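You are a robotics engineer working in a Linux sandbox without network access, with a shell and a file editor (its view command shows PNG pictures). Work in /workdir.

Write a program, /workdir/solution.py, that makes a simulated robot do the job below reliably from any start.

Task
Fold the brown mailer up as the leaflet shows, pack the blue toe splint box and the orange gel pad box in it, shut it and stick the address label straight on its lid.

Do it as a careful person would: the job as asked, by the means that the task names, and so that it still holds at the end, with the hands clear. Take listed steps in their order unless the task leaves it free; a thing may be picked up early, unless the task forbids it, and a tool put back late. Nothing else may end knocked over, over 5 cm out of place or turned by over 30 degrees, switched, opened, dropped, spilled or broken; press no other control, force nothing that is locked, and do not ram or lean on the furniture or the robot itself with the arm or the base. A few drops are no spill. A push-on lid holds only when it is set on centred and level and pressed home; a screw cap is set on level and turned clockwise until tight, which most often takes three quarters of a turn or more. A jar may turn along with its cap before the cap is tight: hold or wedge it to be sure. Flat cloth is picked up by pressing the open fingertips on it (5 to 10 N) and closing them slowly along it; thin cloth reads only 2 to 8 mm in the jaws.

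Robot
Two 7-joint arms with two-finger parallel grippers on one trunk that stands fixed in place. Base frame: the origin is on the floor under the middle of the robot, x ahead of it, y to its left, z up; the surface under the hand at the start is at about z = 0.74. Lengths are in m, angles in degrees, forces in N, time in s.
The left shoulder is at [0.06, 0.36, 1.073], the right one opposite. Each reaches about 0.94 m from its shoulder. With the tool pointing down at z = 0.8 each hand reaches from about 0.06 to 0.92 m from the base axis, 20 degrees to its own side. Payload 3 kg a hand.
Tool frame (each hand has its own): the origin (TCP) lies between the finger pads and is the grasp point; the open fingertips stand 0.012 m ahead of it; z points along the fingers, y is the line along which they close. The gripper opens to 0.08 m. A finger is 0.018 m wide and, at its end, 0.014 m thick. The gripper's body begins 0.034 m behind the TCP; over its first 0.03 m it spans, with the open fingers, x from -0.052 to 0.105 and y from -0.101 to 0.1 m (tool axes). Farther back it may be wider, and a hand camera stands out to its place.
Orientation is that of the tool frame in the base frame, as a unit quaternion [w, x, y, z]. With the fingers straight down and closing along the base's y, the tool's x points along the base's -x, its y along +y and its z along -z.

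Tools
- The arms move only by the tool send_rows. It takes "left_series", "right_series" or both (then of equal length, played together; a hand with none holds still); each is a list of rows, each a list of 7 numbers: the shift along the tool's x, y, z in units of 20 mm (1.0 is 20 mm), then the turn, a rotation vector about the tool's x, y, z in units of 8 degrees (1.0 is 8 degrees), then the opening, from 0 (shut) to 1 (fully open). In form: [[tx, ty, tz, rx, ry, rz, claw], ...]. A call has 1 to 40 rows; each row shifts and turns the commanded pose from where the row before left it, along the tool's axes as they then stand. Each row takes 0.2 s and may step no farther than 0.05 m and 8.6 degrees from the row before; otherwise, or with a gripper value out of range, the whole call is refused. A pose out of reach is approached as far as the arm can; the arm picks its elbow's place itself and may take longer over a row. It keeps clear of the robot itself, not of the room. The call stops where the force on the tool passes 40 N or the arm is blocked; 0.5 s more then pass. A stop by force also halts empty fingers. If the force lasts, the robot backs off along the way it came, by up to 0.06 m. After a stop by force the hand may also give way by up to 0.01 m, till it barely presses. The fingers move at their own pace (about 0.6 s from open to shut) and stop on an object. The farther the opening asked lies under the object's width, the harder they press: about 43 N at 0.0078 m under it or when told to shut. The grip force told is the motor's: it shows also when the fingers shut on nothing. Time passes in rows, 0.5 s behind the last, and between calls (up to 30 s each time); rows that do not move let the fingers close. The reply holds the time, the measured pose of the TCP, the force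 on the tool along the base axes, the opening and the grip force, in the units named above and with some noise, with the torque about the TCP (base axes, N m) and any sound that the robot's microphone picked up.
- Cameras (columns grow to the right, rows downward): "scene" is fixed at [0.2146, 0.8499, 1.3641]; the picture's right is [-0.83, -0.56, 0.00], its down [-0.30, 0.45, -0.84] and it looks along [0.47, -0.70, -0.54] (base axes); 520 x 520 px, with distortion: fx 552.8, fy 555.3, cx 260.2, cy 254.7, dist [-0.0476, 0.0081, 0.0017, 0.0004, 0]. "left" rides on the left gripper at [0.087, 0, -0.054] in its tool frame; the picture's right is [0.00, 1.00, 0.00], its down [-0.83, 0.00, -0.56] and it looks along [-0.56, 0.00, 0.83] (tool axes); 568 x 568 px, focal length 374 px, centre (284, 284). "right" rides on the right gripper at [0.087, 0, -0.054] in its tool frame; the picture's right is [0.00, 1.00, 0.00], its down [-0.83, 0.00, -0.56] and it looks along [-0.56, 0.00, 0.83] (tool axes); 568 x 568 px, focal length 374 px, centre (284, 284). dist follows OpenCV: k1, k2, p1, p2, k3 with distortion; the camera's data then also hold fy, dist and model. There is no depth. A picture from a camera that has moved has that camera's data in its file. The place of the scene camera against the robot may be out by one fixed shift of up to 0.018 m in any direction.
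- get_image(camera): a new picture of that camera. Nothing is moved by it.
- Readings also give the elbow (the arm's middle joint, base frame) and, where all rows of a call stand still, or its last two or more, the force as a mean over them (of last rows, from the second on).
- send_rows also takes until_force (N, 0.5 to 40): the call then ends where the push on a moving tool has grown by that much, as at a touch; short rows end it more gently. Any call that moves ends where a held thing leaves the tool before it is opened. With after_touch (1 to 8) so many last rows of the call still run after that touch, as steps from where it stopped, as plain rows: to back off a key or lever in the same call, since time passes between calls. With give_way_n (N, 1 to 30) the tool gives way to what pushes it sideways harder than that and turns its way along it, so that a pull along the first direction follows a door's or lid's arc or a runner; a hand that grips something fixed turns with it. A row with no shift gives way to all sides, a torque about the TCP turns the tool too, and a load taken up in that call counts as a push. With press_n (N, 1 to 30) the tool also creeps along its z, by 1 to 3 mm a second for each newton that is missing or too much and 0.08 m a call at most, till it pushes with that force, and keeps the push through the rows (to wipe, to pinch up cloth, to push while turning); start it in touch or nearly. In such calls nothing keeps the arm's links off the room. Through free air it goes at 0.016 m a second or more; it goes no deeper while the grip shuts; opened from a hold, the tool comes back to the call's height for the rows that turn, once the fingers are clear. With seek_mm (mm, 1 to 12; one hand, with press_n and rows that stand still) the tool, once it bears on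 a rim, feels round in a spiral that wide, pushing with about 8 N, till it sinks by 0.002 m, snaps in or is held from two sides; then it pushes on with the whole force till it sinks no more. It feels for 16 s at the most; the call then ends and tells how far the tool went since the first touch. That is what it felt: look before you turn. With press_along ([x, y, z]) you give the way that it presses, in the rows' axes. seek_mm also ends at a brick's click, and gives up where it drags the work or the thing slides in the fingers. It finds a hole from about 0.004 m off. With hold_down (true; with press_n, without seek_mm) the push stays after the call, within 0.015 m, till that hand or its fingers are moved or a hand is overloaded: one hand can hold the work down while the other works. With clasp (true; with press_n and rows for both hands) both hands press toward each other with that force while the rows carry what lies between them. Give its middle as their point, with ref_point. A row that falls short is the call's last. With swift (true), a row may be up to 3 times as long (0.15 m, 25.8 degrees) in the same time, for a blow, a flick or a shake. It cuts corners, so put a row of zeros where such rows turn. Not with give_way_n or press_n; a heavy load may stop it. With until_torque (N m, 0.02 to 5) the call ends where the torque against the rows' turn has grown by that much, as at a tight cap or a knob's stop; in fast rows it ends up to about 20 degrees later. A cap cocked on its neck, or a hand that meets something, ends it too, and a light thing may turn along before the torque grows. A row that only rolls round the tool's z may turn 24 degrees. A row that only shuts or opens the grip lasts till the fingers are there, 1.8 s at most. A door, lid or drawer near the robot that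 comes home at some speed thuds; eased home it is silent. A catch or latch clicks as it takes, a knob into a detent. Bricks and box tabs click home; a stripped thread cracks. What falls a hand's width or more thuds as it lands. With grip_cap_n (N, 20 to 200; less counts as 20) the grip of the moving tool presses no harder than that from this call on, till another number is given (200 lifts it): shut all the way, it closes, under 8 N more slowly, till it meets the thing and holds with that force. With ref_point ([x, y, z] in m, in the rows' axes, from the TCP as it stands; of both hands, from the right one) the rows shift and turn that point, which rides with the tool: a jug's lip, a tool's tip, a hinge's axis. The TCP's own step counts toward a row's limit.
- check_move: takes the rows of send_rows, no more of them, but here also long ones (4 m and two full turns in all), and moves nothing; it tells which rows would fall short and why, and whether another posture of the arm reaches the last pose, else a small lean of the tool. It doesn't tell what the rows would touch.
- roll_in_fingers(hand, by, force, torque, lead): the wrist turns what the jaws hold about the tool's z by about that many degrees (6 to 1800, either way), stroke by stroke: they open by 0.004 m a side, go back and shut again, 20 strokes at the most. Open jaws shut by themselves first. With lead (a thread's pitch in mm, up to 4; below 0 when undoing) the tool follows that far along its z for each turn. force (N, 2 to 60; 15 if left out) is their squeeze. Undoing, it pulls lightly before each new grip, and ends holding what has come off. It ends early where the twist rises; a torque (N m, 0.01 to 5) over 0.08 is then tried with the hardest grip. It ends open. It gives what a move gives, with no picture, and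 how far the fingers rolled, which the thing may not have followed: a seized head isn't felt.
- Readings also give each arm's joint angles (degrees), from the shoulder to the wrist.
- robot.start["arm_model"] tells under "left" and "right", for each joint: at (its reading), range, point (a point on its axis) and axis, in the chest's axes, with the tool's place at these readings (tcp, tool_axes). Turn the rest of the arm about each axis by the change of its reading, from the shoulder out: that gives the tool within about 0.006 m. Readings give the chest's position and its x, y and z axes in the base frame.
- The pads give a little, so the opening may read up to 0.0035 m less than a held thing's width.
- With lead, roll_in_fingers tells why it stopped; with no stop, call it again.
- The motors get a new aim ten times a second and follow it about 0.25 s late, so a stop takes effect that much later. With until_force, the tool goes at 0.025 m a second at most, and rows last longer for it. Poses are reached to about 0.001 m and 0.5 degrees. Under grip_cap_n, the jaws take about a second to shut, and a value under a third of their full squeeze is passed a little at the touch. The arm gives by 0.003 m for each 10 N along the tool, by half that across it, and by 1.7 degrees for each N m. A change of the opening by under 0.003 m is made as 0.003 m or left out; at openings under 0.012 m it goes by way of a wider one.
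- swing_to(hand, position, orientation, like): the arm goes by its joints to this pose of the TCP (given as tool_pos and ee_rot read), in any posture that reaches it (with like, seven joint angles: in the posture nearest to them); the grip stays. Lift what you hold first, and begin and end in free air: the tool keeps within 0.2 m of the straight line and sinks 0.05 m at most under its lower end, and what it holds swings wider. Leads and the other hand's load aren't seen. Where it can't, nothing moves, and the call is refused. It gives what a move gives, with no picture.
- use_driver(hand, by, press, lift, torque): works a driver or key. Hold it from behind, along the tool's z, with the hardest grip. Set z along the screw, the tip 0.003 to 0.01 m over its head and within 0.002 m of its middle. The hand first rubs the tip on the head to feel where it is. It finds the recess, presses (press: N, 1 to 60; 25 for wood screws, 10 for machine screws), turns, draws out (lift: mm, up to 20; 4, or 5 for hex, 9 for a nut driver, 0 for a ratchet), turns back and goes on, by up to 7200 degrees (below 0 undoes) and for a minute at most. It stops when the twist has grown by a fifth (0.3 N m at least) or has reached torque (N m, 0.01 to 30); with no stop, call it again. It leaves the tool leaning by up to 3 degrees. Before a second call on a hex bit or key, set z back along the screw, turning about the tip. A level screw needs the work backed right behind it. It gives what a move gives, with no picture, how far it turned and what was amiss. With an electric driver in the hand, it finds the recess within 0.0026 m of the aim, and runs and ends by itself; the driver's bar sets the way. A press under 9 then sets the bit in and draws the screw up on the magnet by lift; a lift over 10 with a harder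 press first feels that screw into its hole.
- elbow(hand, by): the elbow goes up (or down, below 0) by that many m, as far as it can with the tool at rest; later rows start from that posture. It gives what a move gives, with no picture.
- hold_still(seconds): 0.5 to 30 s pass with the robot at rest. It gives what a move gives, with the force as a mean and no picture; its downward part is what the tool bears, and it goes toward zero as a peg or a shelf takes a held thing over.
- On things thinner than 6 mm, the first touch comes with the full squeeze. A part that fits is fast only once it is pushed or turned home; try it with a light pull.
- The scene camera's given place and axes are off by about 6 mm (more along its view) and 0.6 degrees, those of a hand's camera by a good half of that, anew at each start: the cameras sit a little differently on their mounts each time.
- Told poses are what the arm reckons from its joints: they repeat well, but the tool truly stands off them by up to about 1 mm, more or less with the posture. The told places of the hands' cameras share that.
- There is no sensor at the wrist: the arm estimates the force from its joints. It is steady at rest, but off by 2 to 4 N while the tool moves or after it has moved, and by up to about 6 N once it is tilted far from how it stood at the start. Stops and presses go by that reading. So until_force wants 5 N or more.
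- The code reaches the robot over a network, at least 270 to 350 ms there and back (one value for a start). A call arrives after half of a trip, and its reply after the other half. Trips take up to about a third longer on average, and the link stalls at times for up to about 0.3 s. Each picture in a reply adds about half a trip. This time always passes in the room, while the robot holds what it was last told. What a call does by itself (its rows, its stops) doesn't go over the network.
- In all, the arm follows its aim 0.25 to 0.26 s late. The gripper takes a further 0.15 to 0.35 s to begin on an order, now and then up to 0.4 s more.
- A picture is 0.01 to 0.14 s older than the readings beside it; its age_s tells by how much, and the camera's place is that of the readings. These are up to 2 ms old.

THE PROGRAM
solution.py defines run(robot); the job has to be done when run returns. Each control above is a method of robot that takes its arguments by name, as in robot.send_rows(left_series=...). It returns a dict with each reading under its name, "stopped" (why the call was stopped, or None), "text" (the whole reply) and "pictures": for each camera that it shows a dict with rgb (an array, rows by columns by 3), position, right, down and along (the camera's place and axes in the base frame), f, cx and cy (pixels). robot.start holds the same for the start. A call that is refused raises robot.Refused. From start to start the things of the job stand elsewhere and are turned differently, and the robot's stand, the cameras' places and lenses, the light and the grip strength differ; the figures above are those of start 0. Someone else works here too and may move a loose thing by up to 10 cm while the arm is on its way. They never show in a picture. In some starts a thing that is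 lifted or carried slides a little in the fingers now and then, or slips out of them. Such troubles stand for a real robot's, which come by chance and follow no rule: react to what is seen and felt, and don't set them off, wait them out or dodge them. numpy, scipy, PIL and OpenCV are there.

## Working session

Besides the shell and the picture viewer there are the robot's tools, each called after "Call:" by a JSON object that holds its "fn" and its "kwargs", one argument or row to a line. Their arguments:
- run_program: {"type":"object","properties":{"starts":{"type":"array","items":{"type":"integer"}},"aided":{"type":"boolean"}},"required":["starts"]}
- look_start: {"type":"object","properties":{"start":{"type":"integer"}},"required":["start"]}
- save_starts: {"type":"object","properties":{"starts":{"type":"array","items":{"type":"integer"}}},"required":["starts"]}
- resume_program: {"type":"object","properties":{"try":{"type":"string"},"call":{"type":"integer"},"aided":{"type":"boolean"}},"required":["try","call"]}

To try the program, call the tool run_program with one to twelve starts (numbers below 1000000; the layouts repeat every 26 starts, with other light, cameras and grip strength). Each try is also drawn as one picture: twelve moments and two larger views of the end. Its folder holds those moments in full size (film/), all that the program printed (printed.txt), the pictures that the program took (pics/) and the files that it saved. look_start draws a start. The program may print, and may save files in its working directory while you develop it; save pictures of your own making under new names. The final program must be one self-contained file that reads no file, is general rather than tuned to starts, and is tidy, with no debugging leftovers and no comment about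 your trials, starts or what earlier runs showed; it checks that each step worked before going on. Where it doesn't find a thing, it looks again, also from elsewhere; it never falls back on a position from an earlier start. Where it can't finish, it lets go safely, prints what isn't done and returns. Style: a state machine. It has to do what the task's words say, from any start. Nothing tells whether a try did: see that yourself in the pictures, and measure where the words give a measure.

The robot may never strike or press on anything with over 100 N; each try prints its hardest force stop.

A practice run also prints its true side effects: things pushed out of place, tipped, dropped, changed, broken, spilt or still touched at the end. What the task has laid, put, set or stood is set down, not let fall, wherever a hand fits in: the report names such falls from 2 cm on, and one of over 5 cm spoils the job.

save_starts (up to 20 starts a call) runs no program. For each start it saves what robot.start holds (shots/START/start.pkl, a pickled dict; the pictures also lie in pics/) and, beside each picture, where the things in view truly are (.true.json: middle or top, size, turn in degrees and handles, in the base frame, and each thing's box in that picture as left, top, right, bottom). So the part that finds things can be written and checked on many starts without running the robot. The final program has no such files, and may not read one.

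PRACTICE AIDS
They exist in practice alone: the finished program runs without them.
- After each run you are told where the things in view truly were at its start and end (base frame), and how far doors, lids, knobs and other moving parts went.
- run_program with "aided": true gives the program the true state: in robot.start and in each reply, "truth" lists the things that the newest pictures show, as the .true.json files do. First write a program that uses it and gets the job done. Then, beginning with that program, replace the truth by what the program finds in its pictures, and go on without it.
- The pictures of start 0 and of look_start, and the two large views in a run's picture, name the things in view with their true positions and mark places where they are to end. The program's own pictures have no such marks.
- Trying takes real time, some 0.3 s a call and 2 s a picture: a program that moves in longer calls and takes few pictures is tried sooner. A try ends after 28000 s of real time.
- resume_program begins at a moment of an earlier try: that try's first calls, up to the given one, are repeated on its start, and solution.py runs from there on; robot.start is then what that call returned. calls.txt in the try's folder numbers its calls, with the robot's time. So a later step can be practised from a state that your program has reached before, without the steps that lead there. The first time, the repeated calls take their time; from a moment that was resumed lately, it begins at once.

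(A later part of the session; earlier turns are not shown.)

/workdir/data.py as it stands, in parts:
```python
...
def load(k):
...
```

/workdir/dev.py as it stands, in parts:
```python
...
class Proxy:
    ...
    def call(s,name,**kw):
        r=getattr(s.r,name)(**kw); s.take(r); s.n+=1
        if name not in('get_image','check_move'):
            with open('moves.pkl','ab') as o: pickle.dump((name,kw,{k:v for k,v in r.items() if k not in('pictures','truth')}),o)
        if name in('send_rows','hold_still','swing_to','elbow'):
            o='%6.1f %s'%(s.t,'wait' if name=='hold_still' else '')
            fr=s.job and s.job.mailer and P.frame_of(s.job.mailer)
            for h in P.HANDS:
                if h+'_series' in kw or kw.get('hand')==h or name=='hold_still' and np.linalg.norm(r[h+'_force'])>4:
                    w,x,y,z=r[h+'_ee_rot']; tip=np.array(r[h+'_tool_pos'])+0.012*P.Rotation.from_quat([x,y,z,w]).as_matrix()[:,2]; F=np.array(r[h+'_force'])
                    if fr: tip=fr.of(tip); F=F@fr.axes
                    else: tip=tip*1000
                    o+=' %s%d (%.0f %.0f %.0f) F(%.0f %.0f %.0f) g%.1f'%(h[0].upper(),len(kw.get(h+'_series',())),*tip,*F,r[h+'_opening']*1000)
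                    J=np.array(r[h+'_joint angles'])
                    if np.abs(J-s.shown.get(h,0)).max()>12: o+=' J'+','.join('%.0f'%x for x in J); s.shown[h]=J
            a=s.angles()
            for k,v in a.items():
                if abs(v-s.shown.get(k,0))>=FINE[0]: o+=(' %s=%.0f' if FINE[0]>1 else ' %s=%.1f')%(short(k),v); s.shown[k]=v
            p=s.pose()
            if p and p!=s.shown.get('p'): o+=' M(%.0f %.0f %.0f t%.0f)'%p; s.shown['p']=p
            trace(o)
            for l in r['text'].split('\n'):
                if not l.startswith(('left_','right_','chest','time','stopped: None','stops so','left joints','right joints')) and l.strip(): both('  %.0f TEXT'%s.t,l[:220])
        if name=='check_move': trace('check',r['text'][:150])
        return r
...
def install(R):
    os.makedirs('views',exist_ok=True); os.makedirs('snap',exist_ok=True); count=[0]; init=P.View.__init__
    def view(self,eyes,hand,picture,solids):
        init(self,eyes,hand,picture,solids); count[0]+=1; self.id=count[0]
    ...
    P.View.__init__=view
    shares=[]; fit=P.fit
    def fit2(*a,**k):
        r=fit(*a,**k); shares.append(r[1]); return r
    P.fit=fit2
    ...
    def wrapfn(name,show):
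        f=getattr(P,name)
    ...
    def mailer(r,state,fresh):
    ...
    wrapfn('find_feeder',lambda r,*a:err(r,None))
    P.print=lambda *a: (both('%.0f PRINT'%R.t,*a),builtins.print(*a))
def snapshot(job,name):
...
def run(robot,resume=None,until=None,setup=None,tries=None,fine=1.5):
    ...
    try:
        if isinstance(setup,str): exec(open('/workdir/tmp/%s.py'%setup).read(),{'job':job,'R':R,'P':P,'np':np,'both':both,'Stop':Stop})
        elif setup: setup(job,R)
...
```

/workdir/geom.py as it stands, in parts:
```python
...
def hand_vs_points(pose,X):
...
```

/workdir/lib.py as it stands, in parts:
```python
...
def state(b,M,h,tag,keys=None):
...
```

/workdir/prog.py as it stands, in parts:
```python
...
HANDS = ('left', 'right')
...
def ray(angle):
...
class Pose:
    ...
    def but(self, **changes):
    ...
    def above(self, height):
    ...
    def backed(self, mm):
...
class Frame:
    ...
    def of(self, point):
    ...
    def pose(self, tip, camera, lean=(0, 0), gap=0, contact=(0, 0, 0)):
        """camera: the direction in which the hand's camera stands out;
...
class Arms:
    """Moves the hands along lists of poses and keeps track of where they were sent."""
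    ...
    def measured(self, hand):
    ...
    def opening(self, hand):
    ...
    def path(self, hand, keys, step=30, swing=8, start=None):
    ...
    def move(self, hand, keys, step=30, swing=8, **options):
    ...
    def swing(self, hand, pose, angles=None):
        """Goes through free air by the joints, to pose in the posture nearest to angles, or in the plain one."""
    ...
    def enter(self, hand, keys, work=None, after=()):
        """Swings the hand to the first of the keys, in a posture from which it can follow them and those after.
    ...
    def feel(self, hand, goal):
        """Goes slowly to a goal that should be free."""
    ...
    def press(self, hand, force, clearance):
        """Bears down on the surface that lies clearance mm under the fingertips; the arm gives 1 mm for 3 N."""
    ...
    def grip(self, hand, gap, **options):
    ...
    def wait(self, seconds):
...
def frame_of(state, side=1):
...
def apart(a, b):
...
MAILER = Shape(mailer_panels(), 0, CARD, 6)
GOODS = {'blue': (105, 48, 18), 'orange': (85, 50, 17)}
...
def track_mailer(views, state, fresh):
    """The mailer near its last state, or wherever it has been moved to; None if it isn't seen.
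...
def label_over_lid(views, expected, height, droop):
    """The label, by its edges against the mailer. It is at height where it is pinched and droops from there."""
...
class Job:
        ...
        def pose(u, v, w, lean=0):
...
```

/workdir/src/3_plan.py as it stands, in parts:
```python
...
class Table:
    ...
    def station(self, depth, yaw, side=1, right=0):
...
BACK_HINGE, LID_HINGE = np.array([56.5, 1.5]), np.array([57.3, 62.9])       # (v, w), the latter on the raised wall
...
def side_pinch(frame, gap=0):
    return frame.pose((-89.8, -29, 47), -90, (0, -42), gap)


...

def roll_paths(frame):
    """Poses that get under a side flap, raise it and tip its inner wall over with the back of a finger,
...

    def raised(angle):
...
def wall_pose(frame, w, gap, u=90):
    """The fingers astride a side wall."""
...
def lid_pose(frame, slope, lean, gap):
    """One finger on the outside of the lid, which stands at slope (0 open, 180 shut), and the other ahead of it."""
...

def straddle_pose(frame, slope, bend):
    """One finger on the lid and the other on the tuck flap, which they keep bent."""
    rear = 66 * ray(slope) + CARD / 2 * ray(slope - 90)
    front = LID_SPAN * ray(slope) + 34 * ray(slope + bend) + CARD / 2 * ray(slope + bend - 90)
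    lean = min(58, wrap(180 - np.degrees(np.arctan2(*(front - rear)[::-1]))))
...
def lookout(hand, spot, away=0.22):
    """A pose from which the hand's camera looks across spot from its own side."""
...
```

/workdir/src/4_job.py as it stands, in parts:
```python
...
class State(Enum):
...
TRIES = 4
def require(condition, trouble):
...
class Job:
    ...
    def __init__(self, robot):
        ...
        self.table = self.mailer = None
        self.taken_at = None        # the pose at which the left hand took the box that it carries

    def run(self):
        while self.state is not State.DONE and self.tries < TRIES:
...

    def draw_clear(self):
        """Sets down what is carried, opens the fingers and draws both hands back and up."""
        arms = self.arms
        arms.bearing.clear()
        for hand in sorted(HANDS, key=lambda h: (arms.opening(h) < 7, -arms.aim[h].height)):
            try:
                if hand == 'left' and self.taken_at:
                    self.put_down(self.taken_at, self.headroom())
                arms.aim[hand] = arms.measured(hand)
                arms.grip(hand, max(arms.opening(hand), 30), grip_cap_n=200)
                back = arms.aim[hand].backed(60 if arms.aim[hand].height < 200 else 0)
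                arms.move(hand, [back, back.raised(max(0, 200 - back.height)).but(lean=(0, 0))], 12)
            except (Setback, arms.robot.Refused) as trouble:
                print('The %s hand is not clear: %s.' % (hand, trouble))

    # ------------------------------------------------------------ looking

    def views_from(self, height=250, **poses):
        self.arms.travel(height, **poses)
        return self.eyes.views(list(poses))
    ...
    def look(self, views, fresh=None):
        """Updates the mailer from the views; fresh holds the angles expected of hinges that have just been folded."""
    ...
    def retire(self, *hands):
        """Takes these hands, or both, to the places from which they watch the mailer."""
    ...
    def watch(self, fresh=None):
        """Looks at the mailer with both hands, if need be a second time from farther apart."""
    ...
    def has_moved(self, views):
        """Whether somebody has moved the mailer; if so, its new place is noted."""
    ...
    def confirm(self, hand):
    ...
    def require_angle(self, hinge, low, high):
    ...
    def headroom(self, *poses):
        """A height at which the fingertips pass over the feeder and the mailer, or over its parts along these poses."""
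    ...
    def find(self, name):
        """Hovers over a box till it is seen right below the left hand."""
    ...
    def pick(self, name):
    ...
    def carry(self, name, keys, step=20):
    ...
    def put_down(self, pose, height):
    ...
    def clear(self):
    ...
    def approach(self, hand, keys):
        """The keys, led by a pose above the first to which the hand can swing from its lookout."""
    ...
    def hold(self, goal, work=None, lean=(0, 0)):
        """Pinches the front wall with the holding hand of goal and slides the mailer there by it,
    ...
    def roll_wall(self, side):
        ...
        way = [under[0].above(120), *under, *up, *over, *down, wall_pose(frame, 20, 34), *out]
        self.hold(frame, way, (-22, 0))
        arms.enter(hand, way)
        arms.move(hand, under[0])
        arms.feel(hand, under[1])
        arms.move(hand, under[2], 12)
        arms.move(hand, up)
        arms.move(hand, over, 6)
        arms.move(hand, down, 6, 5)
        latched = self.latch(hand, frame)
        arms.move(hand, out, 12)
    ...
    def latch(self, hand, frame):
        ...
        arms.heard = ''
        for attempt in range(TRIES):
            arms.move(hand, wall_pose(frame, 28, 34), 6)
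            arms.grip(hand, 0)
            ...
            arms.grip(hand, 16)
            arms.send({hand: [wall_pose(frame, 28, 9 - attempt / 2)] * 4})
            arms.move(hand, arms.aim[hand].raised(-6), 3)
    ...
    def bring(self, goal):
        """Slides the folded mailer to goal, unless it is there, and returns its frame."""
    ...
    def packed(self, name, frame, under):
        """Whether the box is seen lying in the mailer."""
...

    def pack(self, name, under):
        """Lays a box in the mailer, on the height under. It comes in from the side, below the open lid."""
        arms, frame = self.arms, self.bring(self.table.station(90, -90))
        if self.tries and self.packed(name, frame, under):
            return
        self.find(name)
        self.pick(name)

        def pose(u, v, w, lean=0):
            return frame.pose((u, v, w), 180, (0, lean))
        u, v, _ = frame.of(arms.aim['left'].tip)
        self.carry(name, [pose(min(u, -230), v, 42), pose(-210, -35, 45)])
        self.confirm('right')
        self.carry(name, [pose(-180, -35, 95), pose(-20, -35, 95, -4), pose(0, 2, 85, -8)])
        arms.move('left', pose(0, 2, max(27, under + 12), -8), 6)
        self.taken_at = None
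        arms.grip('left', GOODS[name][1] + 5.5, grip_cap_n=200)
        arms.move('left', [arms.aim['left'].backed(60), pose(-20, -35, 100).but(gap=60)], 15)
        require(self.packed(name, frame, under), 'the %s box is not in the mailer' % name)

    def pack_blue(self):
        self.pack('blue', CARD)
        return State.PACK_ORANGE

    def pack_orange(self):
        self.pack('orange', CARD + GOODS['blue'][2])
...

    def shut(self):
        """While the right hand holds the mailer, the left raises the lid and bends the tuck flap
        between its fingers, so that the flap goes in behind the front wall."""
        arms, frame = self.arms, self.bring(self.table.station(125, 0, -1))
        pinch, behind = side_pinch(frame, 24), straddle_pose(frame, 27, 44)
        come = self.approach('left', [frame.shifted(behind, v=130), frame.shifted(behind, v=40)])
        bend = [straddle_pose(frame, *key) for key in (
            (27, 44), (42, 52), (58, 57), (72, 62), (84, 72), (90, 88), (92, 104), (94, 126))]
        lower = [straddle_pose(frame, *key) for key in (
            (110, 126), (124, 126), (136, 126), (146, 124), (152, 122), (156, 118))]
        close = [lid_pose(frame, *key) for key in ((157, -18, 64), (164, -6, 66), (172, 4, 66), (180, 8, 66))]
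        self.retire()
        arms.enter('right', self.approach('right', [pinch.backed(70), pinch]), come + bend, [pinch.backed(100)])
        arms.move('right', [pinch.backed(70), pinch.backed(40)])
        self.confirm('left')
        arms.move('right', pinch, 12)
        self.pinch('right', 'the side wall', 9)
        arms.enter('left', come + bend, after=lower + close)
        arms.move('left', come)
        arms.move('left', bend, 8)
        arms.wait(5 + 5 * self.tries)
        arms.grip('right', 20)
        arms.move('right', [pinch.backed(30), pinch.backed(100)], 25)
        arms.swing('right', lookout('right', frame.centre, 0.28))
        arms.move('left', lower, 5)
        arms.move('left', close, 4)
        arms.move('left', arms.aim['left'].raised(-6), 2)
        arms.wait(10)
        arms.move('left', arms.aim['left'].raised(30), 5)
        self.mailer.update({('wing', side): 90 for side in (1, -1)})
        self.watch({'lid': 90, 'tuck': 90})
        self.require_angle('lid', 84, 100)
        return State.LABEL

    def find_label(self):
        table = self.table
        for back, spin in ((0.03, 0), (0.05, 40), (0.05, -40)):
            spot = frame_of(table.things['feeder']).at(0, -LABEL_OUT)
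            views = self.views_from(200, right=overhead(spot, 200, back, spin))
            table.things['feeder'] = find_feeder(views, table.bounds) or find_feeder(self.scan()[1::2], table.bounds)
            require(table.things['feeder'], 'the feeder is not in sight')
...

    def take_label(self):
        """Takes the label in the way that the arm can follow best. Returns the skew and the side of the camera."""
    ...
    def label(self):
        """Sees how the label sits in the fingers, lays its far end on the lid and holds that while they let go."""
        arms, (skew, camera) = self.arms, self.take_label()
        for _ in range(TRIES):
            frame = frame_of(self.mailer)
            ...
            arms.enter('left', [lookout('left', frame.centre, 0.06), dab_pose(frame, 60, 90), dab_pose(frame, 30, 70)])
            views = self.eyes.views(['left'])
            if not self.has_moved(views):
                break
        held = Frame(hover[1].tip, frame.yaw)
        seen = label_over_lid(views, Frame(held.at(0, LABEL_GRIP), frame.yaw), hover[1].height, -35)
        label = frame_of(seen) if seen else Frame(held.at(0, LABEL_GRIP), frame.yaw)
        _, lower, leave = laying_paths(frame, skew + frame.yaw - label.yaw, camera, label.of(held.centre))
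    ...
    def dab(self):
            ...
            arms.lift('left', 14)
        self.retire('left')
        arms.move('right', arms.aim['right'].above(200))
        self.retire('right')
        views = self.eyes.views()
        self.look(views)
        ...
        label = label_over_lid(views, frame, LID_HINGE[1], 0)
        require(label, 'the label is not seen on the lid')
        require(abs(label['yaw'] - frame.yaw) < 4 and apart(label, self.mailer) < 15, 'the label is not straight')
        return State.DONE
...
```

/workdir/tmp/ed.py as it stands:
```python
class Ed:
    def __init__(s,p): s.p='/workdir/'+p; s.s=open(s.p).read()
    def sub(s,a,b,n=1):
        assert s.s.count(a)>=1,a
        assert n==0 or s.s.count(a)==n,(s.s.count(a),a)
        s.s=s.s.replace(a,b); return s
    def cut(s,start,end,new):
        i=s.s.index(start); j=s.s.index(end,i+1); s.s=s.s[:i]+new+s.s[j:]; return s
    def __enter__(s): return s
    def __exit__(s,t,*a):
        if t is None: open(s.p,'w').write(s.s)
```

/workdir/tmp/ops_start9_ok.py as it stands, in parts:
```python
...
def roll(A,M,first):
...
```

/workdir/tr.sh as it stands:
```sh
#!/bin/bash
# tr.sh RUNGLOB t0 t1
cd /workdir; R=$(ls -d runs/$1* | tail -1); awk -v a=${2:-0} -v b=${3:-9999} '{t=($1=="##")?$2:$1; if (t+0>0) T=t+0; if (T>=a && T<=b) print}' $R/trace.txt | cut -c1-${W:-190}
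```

```bash
cd /workdir; ./tr.sh 082_start4 612 685 | sed 's/ M([^)]*)//; s/ wait L0 ([^)]*) F([^)]*) g[0-9.]*/ w/'; echo; ./tr.sh 082_start1 556 630 | sed 's/ M([^)]*)//; s/ wait L0 ([^)]*) F([^)]*) g[0-9.]*/ w/'
```

```text
 613.7  R15 (88 -5 31) F(-4 -0 5) g34.4 J65,36,-23,118,26,30,37 Rbear=89 Router=89 Rtop=58 Rinner=98
 614.7  R1 (88 -3 30) F(-3 -2 0) g34.2 back=79 Rtop=55 Rinner=102
 616.0  R1 (90 -2 28) F(0 -0 -1) g8.9 Router=90 Rtop=57 Rinner=122
 622.8 wait back=81
 624.7  R1 (91 -1 28) F(-1 1 -1) g16.1 Rtop=55 Rinner=119
 626.8  R4 (90 -2 28) F(-2 0 -0) g9.5 Rtop=58
 628.3  R3 (90 -1 24) F(1 -1 4) g9.3
 629.3  R1 (90 -1 21) F(-0 1 3) g9.1 Rtop=60
 630.4  R1 (90 -1 21) F(1 -2 10) g9.3
 631.4  R1 (90 -1 20) F(4 -5 18) g9.7 Rtop=64 Rinner=116
 632.5  R1 (90 -1 20) F(4 -3 22) g9.9 Rtop=66 Rinner=114
 633.6  R1 (90 -1 20) F(6 -5 28) g10.3 Rtop=69 Rinner=110
 634.6  R1 (90 -1 20) F(8 -6 31) g10.3
 637.5 wait R0 (89 -1 20) F(8 -6 31) g10.3 back=82
 640.4 wait R0 (89 -1 20) F(8 -5 31) g10.3
 643.3 wait R0 (89 -1 20) F(7 -5 31) g10.3
 646.1 wait R0 (89 -1 20) F(7 -5 31) g10.3
 649.0 wait R0 (89 -1 20) F(7 -5 31) g10.3
 650.7  R4 (90 -1 21) F(-3 0 -2) g9.3
 652.2  R1 (91 -1 21) F(-1 0 0) g34.6 Rtop=61 Rinner=104
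 653.5  R2 (91 -1 27) F(-1 1 -2) g34.6 Router=89 Rtop=58
 655.0  R1 (90 -1 27) F(-1 -0 -2) g8.9 Router=90 Rinner=120
 661.9 wait
 663.6  R1 (90 -1 27) F(-0 1 -2) g16.1 Rinner=115
 665.5  R4 (90 -1 27) F(-3 -0 -2) g9.1 Rtop=61 Rinner=119
 667.0  R3 (90 -1 24) F(-2 1 2) g9.1
 668.1  R1 (90 -1 21) F(-1 -1 4) g9.1 Rtop=62 Rinner=117
 669.2  R1 (90 -1 20) F(-0 -1 9) g9.1 Rtop=65 Rinner=115
 670.3  R1 (90 -1 20) F(2 -2 14) g9.7 Rtop=70 Rinner=110
 671.4  R1 (90 -1 20) F(4 -4 21) g9.9 Rtop=72 Rinner=107
 672.5  R1 (89 -1 19) F(6 -5 25) g10.4 Rtop=76 Rinner=103
 673.5  R1 (89 -1 19) F(8 -6 30) g10.8 Rtop=80 Rinner=99
##   674 TEXT heard: click, click
 675.2  R4 (91 -1 20) F(-2 0 -3) g9.5 back=88 Rtop=83 Rinner=97
 676.7  R1 (91 -1 21) F(0 -0 -2) g33.4
 678.4  R4 (89 -1 18) F(1 -4 10) g33.4
 679.5  R1 (89 -1 18) F(1 -4 15) g33.4
 680.7  R2 (91 -1 23) F(0 1 -1) g33.4
 684.2  R13 (167 -2 120) F(-0 0 -1) g33.4 J67,16,-30,133,15,33,39

 556.2  R6 (100 -9 78) F(2 -2 6) g49.7 Rbear=91 Router=90 Rtop=22 Rinner=13
 560.6  R15 (87 -8 30) F(-1 -2 4) g33.5 J74,33,-27,126,33,27,36 back=79 Rbear=89 Router=89 Rtop=58 Rinner=98
 561.6  R1 (88 -5 29) F(-2 -4 2) g33.5 Rinner=101
 563.0  R1 (89 -4 29) F(-1 -2 0) g8.6 Router=90 Rinner=121
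 569.9 wait back=81
 571.3  R1 (89 -4 28) F(-1 -2 -0) g15.8 Rtop=55 Rinner=119
 573.3  R4 (89 -4 28) F(-1 -1 1) g9.4 Rtop=58 Rinner=120
 574.7  R3 (89 -3 25) F(1 -2 5) g9.4 Rtop=60
 576.0  R1 (89 -3 23) F(-1 -2 -0) g9.4
##   576 TEXT stopped in row 1 (right hand): the held thing left the tool; the commanded pose is now the measured one
 577.1  R1 (89 -3 22) F(-0 -4 5) g9.4
 578.1  R1 (89 -2 21) F(2 -5 11) g9.4 Rinner=119
 579.2  R1 (89 -2 21) F(2 -5 16) g9.4 Rtop=61
 580.3  R1 (89 -2 20) F(4 -6 23) g9.7 Rtop=65 Rinner=114
 581.3  R1 (88 -2 20) F(6 -7 28) g10.1 Rtop=67 Rinner=112
 582.3  R1 (88 -2 20) F(8 -7 31) g10.1 Rtop=69 Rinner=110
 585.1 wait R0 (88 -1 20) F(6 -6 31) g10.1
 588.1 w R0 (88 -1 20) F(6 -6 30) g10.1
 590.9 w R0 (88 -1 20) F(6 -5 30) g10.1
 591.9  R1 (87 -1 20) F(6 -5 30) g10.1
 592.9  R1 (87 -1 20) F(5 -4 32) g10.1
 594.5  R4 (90 -2 20) F(-1 -3 -1) g9.4
 595.9  R1 (90 -2 22) F(-1 -1 0) g34.6 Rtop=58 Rinner=105
 597.2  R2 (90 -2 28) F(-1 -1 -0) g34.6 Router=89 Rtop=56
 598.6  R1 (90 -2 28) F(-2 -1 -0) g8.6 Router=90 Rtop=59 Rinner=120
 605.4 wait
 607.1  R1 (89 -2 28) F(-2 -1 0) g15.8 Rinner=115
 609.1  R4 (90 -2 28) F(-3 -2 0) g9.0 Rinner=119
 610.5  R3 (90 -2 24) F(-1 -1 5) g9.4 Rtop=62
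 611.5  R1 (90 -2 21) F(-0 -1 6) g9.4 Rinner=117
 612.5  R1 (90 -2 20) F(2 -2 10) g9.4 Rtop=64 Rinner=116
 613.6  R1 (90 -2 20) F(4 -3 16) g9.4 Rtop=69 Rinner=111
 614.6  R1 (89 -1 20) F(6 -4 22) g9.7 Rtop=71 Rinner=109
 615.6  R1 (89 -1 19) F(7 -7 29) g10.1 back=83 Rtop=75 Rinner=104
 616.6  R1 (89 -1 19) F(6 -6 28) g10.4 Rtop=78 Rinner=102
 617.6  R1 (88 -1 19) F(7 -7 32) g10.4 Rtop=80 Rinner=99
##   618 TEXT heard: click, click
 619.3  R4 (90 -2 21) F(-1 -1 -1) g9.4 back=88 Rtop=82
 620.7  R1 (90 -2 21) F(-0 -2 1) g33.5
 622.3  R4 (89 -2 19) F(0 -3 12) g33.5
 623.4  R1 (88 -2 18) F(2 -5 17) g33.5
 624.7  R2 (90 -2 23) F(0 -2 -0) g33.5
 628.2  R13 (168 -3 120) F(-1 -2 -1) g33.5 J81,12,-41,142,16,30,42
```

```bash
cd /workdir; ./tr.sh 082_start2 600 682 | sed 's/ M([^)]*)//; s/ wait L0 ([^)]*) F([^)]*) g[0-9.]*/ w/' | grep -v " w R0\| wait R0"; echo; ./tr.sh 082_start3 646 710 | sed 's/ M([^)]*)//; s/ wait L0 ([^)]*) F([^)]*) g[0-9.]*/ w/' | grep -v " w R0\| wait R0"; echo;  ./tr.sh 082_start2 730 757 | sed 's/ M([^)]*)//; s/ wait L0 ([^)]*) F([^)]*) g[0-9.]*/ w/'
```

```text
 603.1  R15 (86 -6 33) F(-4 1 9) g34.6 J74,33,-27,125,33,28,36 Rbear=89 Router=89 Rtop=55 Rinner=99
 604.2  R1 (87 -3 30) F(-4 -2 2) g34.6 back=78 Rtop=53 Rinner=104
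 605.9  R1 (88 -3 29) F(-3 -0 2) g8.8 Router=90 Rtop=55 Rinner=124
 612.8 wait back=81 Rtop=58 Rinner=122
 615.4  R1 (87 -4 29) F(-1 1 0) g16.0 Rtop=54 Rinner=119
 616.9  R4 (88 -3 29) F(0 1 0) g8.6 Rtop=57 Rinner=122
##   617 TEXT stopped in row 3 (right hand): the held thing left the tool; the commanded pose is now the measured one
 618.6  R4 (89 -3 29) F(-3 -0 -0) g8.8
 620.1  R3 (88 -3 28) F(0 -3 14) g8.8
 621.2  R1 (88 -3 28) F(2 -5 22) g8.8 Rtop=59 Rinner=121
 622.3  R1 (88 -3 28) F(4 -4 28) g8.8
 623.3  R1 (88 -2 28) F(5 -6 31) g8.8
 627.3  R1 (87 -2 28) F(4 -4 30) g8.8
 628.4  R1 (87 -2 28) F(4 -5 33) g8.8
 638.1  R1 (87 -1 28) F(4 -4 32) g8.8
 642.3  R2 (87 -1 27) F(-2 0 12) g8.8
 644.6  R1 (87 -1 28) F(0 1 1) g34.0 Rtop=52 Rinner=109
 645.9  R2 (90 -2 28) F(-0 3 -1) g34.0 Rinner=113
 647.6  R1 (89 -2 28) F(-3 2 -0) g8.6 Rtop=57 Rinner=122
 654.5 wait
 657.1  R1 (88 -2 28) F(0 3 -0) g15.8 Rinner=117
 659.4  R4 (88 -2 27) F(0 3 0) g9.2 Rtop=60 Rinner=120
 660.9  R3 (88 -2 25) F(-1 1 6) g9.2
 662.0  R1 (88 -1 23) F(-0 2 8) g9.2
 663.1  R1 (88 -2 22) F(0 3 10) g9.2 Rtop=61 Rinner=118
 664.2  R1 (88 -1 21) F(3 -1 18) g9.2 Rtop=63 Rinner=117
 665.3  R1 (88 -1 21) F(5 -0 25) g9.2 Rtop=65 Rinner=115
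 666.4  R1 (88 -1 21) F(7 -1 30) g9.5 Rtop=68 Rinner=112
 667.6  R1 (88 -1 21) F(6 -1 29) g9.5 back=82 Rtop=70 Rinner=110
 668.6  R1 (88 -1 20) F(7 -1 30) g9.7 Rtop=71 Rinner=108
 669.7  R1 (88 -1 20) F(5 -1 32) g9.7 Rtop=75 Rinner=105
##   673 TEXT heard: click, click
 674.3  R4 (89 -2 21) F(-2 3 0) g9.5
 675.8  R1 (90 -2 21) F(0 3 0) g33.5
 677.5  R4 (89 -2 20) F(4 -1 15) g33.5
 678.5  R1 (88 -2 19) F(5 -2 18) g33.5 Rtop=82
 679.9  R2 (90 -2 23) F(2 1 0) g33.5

 647.1  R15 (88 -7 31) F(-3 1 5) g33.8 J65,36,-22,119,27,30,37 Rbear=89 Router=89 Rtop=54 Rinner=101
 648.2  R1 (88 -4 30) F(-4 -2 3) g33.8 Rinner=104
 649.6  R1 (89 -4 29) F(-4 -2 0) g9.1 Router=90 Rinner=123
 657.8  R1 (89 -3 28) F(-2 -2 -0) g16.1 Rtop=55 Rinner=120
 659.6  R4 (89 -3 28) F(-3 -1 -1) g9.6 Rtop=58
 661.1  R3 (89 -3 24) F(-2 -1 6) g9.1 Rtop=60
 662.4  R1 (89 -3 22) F(0 -0 1) g9.1
##   662 TEXT stopped in row 1 (right hand): the held thing left the tool; the commanded pose is now the measured one
 663.4  R1 (89 -2 21) F(-1 -1 6) g9.1
 664.5  R1 (89 -2 21) F(1 -1 12) g9.1 Rinner=119
 665.5  R1 (89 -2 21) F(4 -4 19) g9.4 Rtop=62 Rinner=117
 666.5  R1 (89 -2 21) F(6 -5 25) g9.8 Rtop=65 Rinner=114
 667.5  R1 (88 -2 21) F(7 -6 28) g10.1 Rtop=68 Rinner=111
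 668.5  R1 (88 -2 20) F(6 -6 30) g10.1 back=82
 669.6  R1 (88 -2 20) F(6 -5 30) g10.1
 670.6  R1 (88 -2 20) F(7 -6 32) g10.1
 680.7  R4 (90 -2 21) F(0 -0 2) g9.4 Rtop=69
 682.1  R1 (89 -2 21) F(-1 -0 2) g34.6 Router=89 Rtop=60 Rinner=103
 683.3  R2 (90 -2 27) F(-3 0 -0) g34.6 Rtop=57
 685.0  R1 (90 -2 27) F(-3 -0 -0) g8.9 Rtop=59 Rinner=120
 691.8 wait
 693.2  R1 (89 -2 28) F(-3 0 0) g16.1 Rinner=115
 695.2  R4 (89 -2 28) F(-2 1 0) g9.4 Rinner=119
 696.6  R3 (89 -2 24) F(-0 -0 3) g9.1 Rtop=62
 697.7  R1 (89 -2 21) F(1 -1 6) g9.4
 698.7  R1 (89 -2 21) F(0 -2 11) g9.1 Rtop=64 Rinner=116
 699.7  R1 (89 -1 20) F(2 -4 16) g9.6 Rtop=69 Rinner=110
 700.8  R1 (89 -1 20) F(4 -5 22) g9.8 Rtop=72 Rinner=108
 701.8  R1 (89 -1 20) F(5 -4 26) g10.1 Rtop=75 Rinner=104
 702.8  R1 (88 -1 19) F(6 -5 29) g10.6 Rtop=80 Rinner=100
 703.8  R1 (88 -1 19) F(7 -5 31) g10.8 back=88 Rtop=82 Rinner=98
##   704 TEXT heard: click, click
 705.5  R4 (90 -2 20) F(-0 -0 -2) g9.6
 706.9  R1 (90 -2 21) F(-1 -1 1) g33.6
 708.5  R4 (89 -2 19) F(1 -4 14) g33.6
 709.6  R1 (88 -2 19) F(2 -5 16) g33.6 Rtop=84 Rinner=96

 732.1  L15 (-90 -6 29) F(3 -1 1) g34.2 J51,22,-10,144,13,15,28 Ltop=99 Linner=58
 733.2  L1 (-89 -3 29) F(3 -3 2) g34.2
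 734.7  L1 (-90 -2 31) F(1 -3 6) g9.2 Ltop=70 Linner=110
 741.7 w R0 (60 -58 32) F(4 -0 2) g2.9
 744.1  L1 (-90 -2 31) F(2 -1 -1) g16.4 Ltop=72 Linner=100
 746.3  L4 (-90 -2 31) F(1 1 -1) g10.3 Ltop=69 Linner=109
 747.9  L3 (-90 -2 26) F(-2 -2 8) g10.3
 749.0  L1 (-90 -2 23) F(-1 -1 10) g10.1
 750.2  L1 (-90 -2 19) F(-2 -2 9) g9.5 Ltop=80 Linner=100
##   750 TEXT heard: click, click
 751.5  L2 (-91 -2 20) F(-1 -1 1) g9.5
 753.0  L1 (-90 -3 22) F(0 -0 -2) g33.5
 754.6  L4 (-89 -3 18) F(-0 -5 12) g33.5 Ltop=83 Linner=97
 755.8  L1 (-88 -2 18) F(0 -5 15) g33.5 Ltop=89 Linner=91
```

```bash
cd /workdir; ./tr.sh 082_start3 370 650 | grep "back=\|==" | sed 's/ J[-0-9,]*//g' | cut -c1-170; python3 - <<'E'
import pickle,glob
for f in sorted(glob.glob('/workdir/runs/082_start3/views/*.pkl')):
    hand,pic,solids,mount,white,truth,age=pickle.load(open(f,'rb'))
    t=truth.get('brown mailer back wall'); 
    if t and hand=='right': print(f[-7:-4],t['now'],truth['brown mailer lid']['now'],truth.get('brown mailer front wall',{}).get('now'),end=' | ')
E
```

```text
 373.2  L24 (2 86 122) F(-3 16 18) g2.9 R24 (28 -29 7) F(-1 -9 25) g79.9 back=153 lid=-110 tuck=24 Rbear=-48 Lbear=-48 M(482 96 -2 t0)
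 382.1 wait L0 (2 81 119) F(0 8 10) g2.9 R0 (28 -28 7) F(-0 -9 24) g79.9 back=159 lid=-114 tuck=21 Rbear=-73 Lbear=-73 M(482 96 -3 t0)
 386.5  L18 (1 160 131) F(0 -1 2) g2.9 R18 (28 -27 7) F(0 -5 25) g79.9 back=87 lid=-61 tuck=52 Rbear=-41 M(482 98 -2 t0)
## == FRONT_WALL t398.8 real 614 
## == LEFT_EARS t463.0 real 716 
 475.7  R3 (59 -58 33) F(0 1 1) g2.9 front=86 back=84 M(484 103 -6 t0)
 479.8  R16 (23 -60 33) F(-0 -0 2) g2.9 back=82 lid=-63 M(559 97 -91 t0)
 521.8 wait L0 (-77 34 23) F(-2 -3 2) g0.0 back=80 M(560 95 -92 t0)
## == RIGHT_EARS t540.8 real 889 
 597.9 wait back=78
## == RIGHT_WALL t615.7 real 1038 Traceback (most recent call last):
  File "<stdin>", line 5, in <module>
KeyError: 'brown mailer lid'
```

```bash
cd /workdir; ./tr.sh 082_start1 766 836 | sed 's/ J[-0-9,]*//g'; ./tr.sh 082_start4 833 862 | sed 's/ J[-0-9,]*//g'; cat > tmp/p1.py <<'E'
import sys; sys.path.insert(0,'/workdir')
import prog as P, geom as G, numpy as np
for lid in (-62,-68):
  st={'x':500,'y':0,'yaw':-90,'back':90,'lid':lid,'tuck':50,'front':90,('wing',1):88,('wing',-1):88}
  f=P.frame_of(st)
  pts=np.vstack([np.linspace(a,b,12) for sol,nm in zip(P.MAILER.solids(st),P.MAILER.panels) if nm in('lid','tuck') or nm[0]=='wing' for a,b in zip(sol,np.roll(sol,1,0))])
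  for v,w,lean in ((-35,95,0),(-10,95,0),(0,95,0),(0,95,-8),(0,90,-8),(0,85,-8),(0,85,-12),(-5,88,-8),(0,100,-4)):
    d=min((G.hand_vs_points((p.tcp,p.axes,48/80),pts)[:2] for p in (f.pose((u,v,w),180,(0,lean)) for u in range(-180,1,10))),key=lambda x:x[0])
    print(lid,v,w,lean,round(d[0]),d[1])
E
python3 tmp/p1.py
```

```text
 766.7  L6 (30 -10 199) F(0 -0 -0) g79.9
##   767 good l51 q1.00 0.0s blue e(-0.8 -0.9 -0.2)
## == PACK_ORANGE t766.7 real 1477 
 771.7  L18 (-418 187 121) F(2 -0 2) g79.9
##   772 good l52 q0.82 0.0s orange e(0.3 -1.7 0.2)
 774.0  L2 (-419 188 45) F(1 0 0) g76.0
##   774 good l53 q0.42 0.0s orange e(-0.6 2.3 -0.0)
 777.0  L8 (-419 187 10) F(0 -0 1) g76.0
 780.0  L1 (-420 187 10) F(0 -0 1) g48.6
 781.4  L2 (-419 187 41) F(-0 0 -0) g48.6
 785.3  L20 (-285 44 44) F(1 2 -0) g32.8
##   785 TEXT stopped in row 15 (left hand): the held thing left the tool; the commanded pose is now the measured one
 788.1  L7 (-210 -35 45) F(1 -0 2) g0.0
## 788 PRINT Could not pack the gel pad box: the orange box slipped out of the fingers.
 789.9  R1 (220 51 270) F(-0 1 0) g79.9
 791.1  R2 (220 51 270) F(-1 1 0) g79.9
 792.5  L1 (-210 -35 45) F(1 -0 2) g29.9
 796.0  L13 (-211 -36 201) F(0 1 2) g29.9
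## == PACK_ORANGE1 t796.0 real 1511 
 798.0  L2 (-210 -36 200) F(0 1 0) g79.9 R2 (220 51 270) F(-0 1 0) g79.9
 799.5  L0 (-220 49 270) F(1 0 -0) g79.9
##   800 track l54,r55 q0.96 0.3s (488 100 -90.2) e(0.1 -0.4 -0.2) Lbear 61/90 Rtop 102/81 Rinner 84/98 Ltop 113/88 Linner 101/91
 803.6  L8 (30 -11 201) F(-1 1 0) g79.9
##   804 good l56 q 0.0s orange NONE
 808.5  L18 (-417 190 119) F(0 1 1) g79.9
##   808 good l57 q0.56 0.0s orange e(0.6 0.0 0.5)
 812.1  L11 (-308 73 120) F(0 1 1) g79.9
##   812 good l58 q0.79 0.0s orange e(0.4 -0.5 0.3)
 813.8  L2 (-308 72 44) F(1 1 2) g61.9
##   814 good l59 q0.39 0.0s orange e(0.4 3.5 1.8)
 816.8  L8 (-308 72 9) F(1 0 0) g61.9
 819.2  L1 (-308 72 9) F(1 1 0) g48.6
 820.4  L2 (-308 72 39) F(0 1 0) g48.6
 823.1  L9 (-209 -36 46) F(-1 1 -0) g48.6
##   823 track r60 q1.00 0.2s (489 100 -90.3) e(0.5 -0.5 -0.3) Lbear 59/90 Rtop 102/81 Rinner 84/98 Ltop 113/88 Linner 101/91
 827.5  L14 (1 2 87) F(-0 2 -1) g48.6
 830.1  L9 (1 1 35) F(-1 1 -1) g48.6
 831.8  L1 (1 1 35) F(-1 1 -0) g55.4 M(489 99 -90 t0)
 834.0  L7 (-19 -35 101) F(-1 1 -0) g59.8
 836.0  L6 (31 -11 202) F(1 -0 1) g79.6
##   836 good l61 q0.45 0.1s orange e(4.7 -1.2 -0.1)
## == SHUT t836.0 real 1568 
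 833.3  L16 (-307 222 121) F(-2 1 -0) g80.0
##   833 good l57 q1.00 0.0s orange e(0.5 -0.2 -0.4)
 835.7  L2 (-307 222 44) F(-0 1 -1) g76.0
##   836 good l58 q0.50 0.1s orange e(0.6 0.2 -0.5)
 838.9  L8 (-307 222 10) F(-0 -0 0) g76.0
 841.3  L1 (-307 222 9) F(-0 0 -0) g48.6
 842.6  L2 (-307 222 39) F(-0 2 -2) g48.6
 848.0  L23 (-211 -36 44) F(-1 1 -1) g48.6
##   848 track r59 q1.00 0.2s (541 100 -90.4) e(0.9 0.8 -0.4) Rtop 101/83 Ltop 103/89
 850.3  L14 (-182 -36 91) F(-2 2 -0) g36.9
##   850 TEXT stopped in row 3 (left hand): the held thing left the tool; the commanded pose is now the measured one
 853.6  L12 (-1 2 85) F(1 1 1) g0.0
## 854 PRINT Could not pack the gel pad box: the orange box slipped out of the fingers.
 855.4  R1 (219 49 270) F(1 1 -1) g80.0
 856.7  R2 (219 49 270) F(1 1 -1) g80.0
 858.2  L1 (-0 1 85) F(1 1 1) g30.0
 861.2  L11 (-0 -7 200) F(1 1 0) g30.0
## == PACK_ORANGE1 t861.2 real 1598 
-62 -35 95 0 13 body
-62 -10 95 0 1 body
-62 0 95 0 -2 body
-62 0 95 -8 12 body
-62 0 90 -8 7 body
-62 0 85 -8 3 body
-62 0 85 -12 11 body
-62 -5 88 -8 8 body
-62 0 100 -4 9 body
-68 -35 95 0 19 body
-68 -10 95 0 8 body
-68 0 95 0 4 body
-68 0 95 -8 20 body
-68 0 90 -8 15 body
-68 0 85 -8 10 body
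-68 0 85 -12 18 body
-68 -5 88 -8 15 body
-68 0 100 -4 17 body
```

```bash
cd /workdir; cat > tmp/e1.py <<'E'
import sys; sys.path.insert(0,'/workdir/tmp')
from ed import Ed
with Ed('src/3_plan.py') as e:
    e.sub("(-89.8, -29, 47)","(-89.8, -22, 48)")
    e.sub('''def straddle_pose(frame, slope, bend):
    """One finger on the lid and the other on the tuck flap, which they keep bent."""''','''def straddle_pose(frame, slope, bend, radius=34):
    """One finger on the lid and the other, radius from its end, on the tuck flap, which they keep bent."""''')
    e.sub("LID_SPAN * ray(slope) + 34 * ray(slope + bend)","LID_SPAN * ray(slope) + radius * ray(slope + bend)")
    e.sub('''def roll_paths(frame):''','''def nudge_path(frame):
    """Poses that reach under the lid from the side, push the back wall upright and come out again."""
    keys = (185, 95, 150), (150, 95, 75), (110, 92, 42), (79, 90, 38), (79, 70, 38)
    return [frame.pose(key, 180, (53, 0)) for key in keys + keys[-2::-1]]


def roll_paths(frame):''')
with Ed('src/4_job.py') as e:
    e.sub('''        self.taken_at = None        # the pose at which the left hand took the box that it carries
''','''        self.taken_at = None        # the pose at which the left hand took the box that it carries
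        self.aside = 0              # how far the mailer has been slid away from a box that lay too near it
''')
    e.cut('    def draw_clear','    # ------------------------------------------------------------ looking','''    def draw_clear(self):
        """Sets down what is carried, opens the fingers and draws both hands back and then up."""
        arms = self.arms
        arms.bearing.clear()
        hands = sorted(HANDS, key=lambda hand: (arms.opening(hand) < 7, -arms.aim[hand].height))
        for rise, hand in itertools.product((False, True), hands):
            try:
                if hand == 'left' and self.taken_at:
                    self.put_down(self.taken_at, self.headroom())
                arms.aim[hand] = arms.measured(hand)
                if arms.aim[hand].height < 195 and rise:
                    arms.move(hand, arms.aim[hand].above(200), 20)
                elif arms.aim[hand].height < 195:
                    arms.grip(hand, max(arms.opening(hand), 30), grip_cap_n=200)
                    arms.move(hand, arms.aim[hand].backed(60), 12)
            except (Setback, arms.robot.Refused) as trouble:
                print('The %s hand is not clear: %s.' % (hand, trouble))

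''')
    e.sub('''        self.hold(frame, way, (-22, 0))
        arms.enter(hand, way)
''','''        self.hold(frame, way, (-22, 0))
        if side > 0:        # a back wall that sags under the lid lifts its ear into the way of the fold
            nudge = nudge_path(frame)
            arms.enter(hand, nudge)
            arms.move(hand, nudge[1:3])
            arms.move(hand, nudge[3:6], 8)
            arms.move(hand, nudge[6:])
        arms.enter(hand, way)
''')
    e.sub('''        for attempt in range(TRIES):
            arms.move(hand, wall_pose(frame, 28, 34), 6)''','''        for gap in (8.7, 8.3, 9, 8, 8.5):
            arms.move(hand, wall_pose(frame, 28, 34), 6)''')
    e.sub("wall_pose(frame, 28, 9 - attempt / 2)","wall_pose(frame, 28, gap)")
    e.cut("    def pack(self","    def pack_blue",'''    def pack(self, name, under):
        """Lays a box in the mailer, on the height under. It comes in from the side, below the open lid."""
        arms, frame = self.arms, self.bring(self.table.station(90, -90, right=self.aside))
        if self.tries and self.packed(name, frame, under):
            return
        self.find(name)
        if apart(self.table.things[name], self.mailer) < 220 and not self.aside:
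            self.aside = 100
            frame = self.bring(self.table.station(90, -90, right=self.aside))
            self.find(name)
        self.pick(name)

        def pose(u, v, w, lean=0):
            return frame.pose((u, v, w), 180, (0, lean))
        u, v, _ = frame.of(arms.aim['left'].tip)
        self.carry(name, [pose(min(u, -230), v, 42), pose(-210, 0, 45)])
        self.confirm('right')
        self.carry(name, [pose(-175, 0, 92, -12), pose(0, 0, 92, -12), pose(0, 2, max(42, under + 27), -8)], 30)
        arms.move('left', pose(0, 2, max(27, under + 12), -8), 5, until_force=10)
        self.taken_at = None
        arms.grip('left', GOODS[name][1] + 5.5, grip_cap_n=200)
        arms.move('left', [arms.aim['left'].backed(60), pose(-20, -35, 100).but(gap=60)], 15)
        require(self.packed(name, frame, under), 'the %s box is not in the mailer' % name)

''')
    e.cut("    def shut(self","    def find_label",'''    def shut(self):
        """The left hand raises the lid and bends the tuck flap between its fingers, so that the flap
        goes in behind the front wall. The right hand holds the mailer till the lid is upright."""
        arms, slope, bent = self.arms, 90 + self.mailer['lid'], self.mailer['tuck'] - 5
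        wide_open = slope < 90
        frame = self.bring(self.table.station(125, 0, -1)) if wide_open else frame_of(self.mailer, -1)
        pinch, first = side_pinch(frame, 24), straddle_pose(frame, slope, bent)
        come = self.approach('left', [first.backed(110), first.backed(35)])
        bend = [first] + [straddle_pose(frame, max(raised, min(slope, 128)), max(folded, bent)) for raised, folded in (
            (42, 52), (58, 57), (72, 62), (84, 72), (90, 88), (92, 104), (94, 126))]
        lower = [straddle_pose(frame, *key) for key in (
            (110, 126), (124, 126), (136, 126), (146, 124), (152, 122, 32), (157, 118, 29), (162, 112, 25))
            if key[0] > min(slope, 128)]
        close = [lid_pose(frame, *key) for key in ((163, -14, 64), (167, -6, 66), (173, 4, 66), (180, 8, 66))]
        self.retire()
        if wide_open:
            arms.enter('right', self.approach('right', [pinch.backed(70), pinch]), come + bend, [pinch.backed(100)])
            arms.move('right', [pinch.backed(70), pinch.backed(45)])
            self.confirm('left')
            arms.feel('right', pinch)
            self.pinch('right', 'the side wall', 9)
        arms.enter('left', come + bend, after=lower + close)
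        arms.move('left', come)
        arms.move('left', bend, 8)
        arms.wait(5 + 5 * self.tries)
        if wide_open:
            arms.grip('right', 20)
            arms.move('right', [pinch.backed(30), pinch.backed(100)], 25)
            arms.swing('right', lookout('right', frame.centre, 0.28))
        arms.move('left', lower, 5)
        arms.move('left', close, 4)
        arms.move('left', arms.aim['left'].raised(-6), 2)
        arms.wait(10)
        arms.move('left', arms.aim['left'].raised(30), 5)
        self.mailer.update({('wing', side): 90 for side in (1, -1)})
        self.watch({'lid': 90, 'tuck': 90})
        self.require_angle('lid', 84, 100)
        return State.LABEL

''')
    e.sub('''        arms, (skew, camera) = self.arms, self.take_label()
''','''        if self.tries and self.label_on_lid():
            return State.DAB
        arms, (skew, camera) = self.arms, self.take_label()
''')
    e.sub('''            views = self.eyes.views(['left'])
            if not self.has_moved(views):
''','''            views = self.eyes.views(['left'])
            if not track_mailer(views, self.mailer, {}):
                self.retire('left')
                views = self.eyes.views(['left'])
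            if not self.has_moved(views):
''')
    e.cut('''        self.retire('left')
        arms.move('right', arms.aim['right'].above(200))''',"        require(label, 'the label is not seen","""        self.retire('left')
        arms.move('right', arms.aim['right'].above(200))
        label = self.label_on_lid()
""")
    e.sub("require(abs(label['yaw'] - frame.yaw) < 4 and","require(abs(label['yaw'] - self.mailer['yaw']) < 4 and")
    e.sub('''    def take_label(self):''','''    def label_on_lid(self):
        self.retire()
        views = self.eyes.views()
        self.look(views)
        return label_over_lid(views, frame_of(self.mailer), LID_HINGE[1], 0)

    def take_label(self):''')
with Ed('dev.py') as e:
    e.sub("        if name=='check_move':","        if r.get('stopped') and 'limit' in r['stopped']: [s.r.get_image(camera=c) for c in ('scene','left','right')]\n        if name=='check_move':")
    e.sub("    P.print=lambda","""    press=P.Arms.press
    def press2(self,*a):
        press(self,*a)
        if R.job.state.name=='LABEL': [R.r.get_image(camera=c) for c in ('left','right')]
    P.Arms.press=press2
    P.print=lambda""")
E
python3 tmp/e1.py; W=200 ./mk.sh 9 10 4 1
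```

```text
9 lane 0.10 t 939 pics 57 {'blue': '11,8'} l124>(51 52)+0 c55 r29 0.7s | l124>(155 0)+171 c68 r0 0.1s | l124>(155 0)+71 c83 r0 0.0s | l124>(32 0)-90 c83 r0 0.0s
     WIl0 WIr-0 WIr16 WIl8 WIl0 WIr-0 WIl21 WIr-1 WIl0 WIr-0 TUl0 TUr-0 TUr12 TUl44 TUl0 TUr-0 BAr33 BAl10 BAl0 BAr-0 FRl8 FRr-24 FRl0 FRr-0 LEr54 LEl1 LEl0 LEl-2 LEl0 LEr-0 RIl66 RIr1 RIr-0 RIr3 RIr-
     WINGS limit left 7 10,-5,8,167,68,27,-136 96
     WINGS AA 51 r.wrist/l6 L17,26,8,145,-22,10,-44 R54,27,-4,131,55,32,-90 147
     FRONT_WALL left lid 6 cam 318
     LEFT_EARS HH 10 body/block 402
     RIGHT_EARS HH 10 block/body 472
     RIGHT_WALL right lid 7 cam 538
     PACK_BLUE left lid 6 fing+ 717
     PACK_ORANGE left lid 6 fing+ 748
     SHUT AA 45 l.body/w L8,8,13,141,63,35,-35 R30,45,4,98,72,33,-119 813
     LABEL right lid 4 pad- 890
10 lane 0.14 t 949 pics 59 {'blue': '15,82', 'orange': '-9,98'} l124>(155 0)+175 c31 r0 0.1s | l124>(155 0)+75 c60 r0 0.0s | l124>(32 0)-90 c61 r0 0.0s
     WIl0 WIr-0 WIr7 WIl8 WIl0 WIr-0 WIl23 WIr-6 WIl0 WIr-0 TUl0 TUr-0 TUr4 TUl45 TUl0 TUr-0 BAr28 BAl-5 BAl0 BAr-0 FRl11 FRr-5 FRl0 FRr-0 LEr28 LEl-0 LEl0 LEl3 LEl0 LEr-0 RIl57 RIr0 RIr-0 RIr-1 RIr-0
     WINGS AA 51 r.wrist/l6 L7,28,11,140,-23,13,-50 R56,34,-8,118,51,38,-85 161
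     FRONT_WALL left lid 6 cam 332
     LEFT_EARS HH 10 body/block 416
     RIGHT_EARS HH 10 block/body 486
     RIGHT_WALL right lid 7 cam 552
     PACK_BLUE left lid 6 fing+ 731
     PACK_ORANGE left lid 6 fing+ 758
     SHUT AA 51 l.body/w L1,13,12,134,56,39,-34 R30,54,5,82,62,35,-108 823
     LABEL right lid 3 pad- 900
4 lane 0.10 t 958 pics 61 {'blue': '-6,283', 'orange': '-12,141'} r124>(75 -103)+51 c61 r12 0.7s | l124>(155 0)+120 c87 r0 0.0s | l124>(155 0)+20 c87 r0 0.0s | l124>(32 0)-90 c82 r0 0.0s
     WIl0 WIr-0 WIr16 WIl-1 WIl0 WIr-0 WIl24 WIr1 WIl0 WIr-0 TUl0 TUr-0 TUr12 TUl47 TUl0 TUr-0 BAr29 BAl7 BAl0 BAr-0 FRl13 FRr-7 FRl0 FRr-0 LEr27 LEl1 LEl0 LEl4 LEl0 LEr-0 RIl53 RIr-4 RIr-0 RIr-3 RIr-
     WINGS AA 51 r.wrist/l6 L10,30,12,137,-24,15,-46 R48,31,-3,124,49,35,-87 168
     FRONT_WALL left lid 6 cam 340
     LEFT_EARS HH 10 body/block 423
     RIGHT_EARS HH 10 block/body 493
     RIGHT_WALL right lid 7 cam 559
     PACK_BLUE left lid 6 fing+ 738
     PACK_ORANGE left lid 6 fing+ 766
     SHUT AA 48 l.body/w L7,14,11,132,58,37,-31 R28,51,4,88,65,36,-113 831
     LABEL right lid 3 pad- 910
1 lane 0.10 t 910 pics 55 {} l-124>(85 108)+0 c101 r152 0.7s | l-124>(155 0)-107 c104 r0 0.0s | l124>(155 0)-7 c104 r0 0.0s | l124>(32 0)-90 c97 r0 0.0s
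     WIl0 WIr-0 WIr16 WIl8 WIl0 WIr-0 WIl21 WIr-1 WIl0 WIr-0 TUl0 TUr-0 TUr12 TUl44 TUl0 TUr-0 BAr33 BAl10 BAl0 BAr-0 FRl8 FRr-24 FRl0 FRr-0 LEr54 LEl1 LEl0 LEl-2 LEl0 LEr-0 RIl66 RIr1 RIr-0 RIr3 RIr-
     WINGS AA 44 r.block/l6 L42,26,-8,115,5,40,-58 R3,-4,25,131,2,53,-63 41
     WINGS limit left 7 10,-5,8,167,68,27,-136 71
     FRONT_WALL left lid 6 cam 293
     LEFT_EARS HH 10 body/block 377
     RIGHT_EARS HH 10 block/body 447
     RIGHT_WALL right lid 7 cam 513
     PACK_BLUE left lid 6 fing+ 689
     PACK_ORANGE left lid 6 fing+ 717
     SHUT AA 45 l.body/w L8,8,13,141,63,35,-35 R30,45,4,98,72,33,-119 782
     LABEL right lid 4 pad+ 861
     DAB sw right low -37 pad- 909
     DAB sw right lid 6 body 909
     DAB sw right feeder 20 cam 909
```

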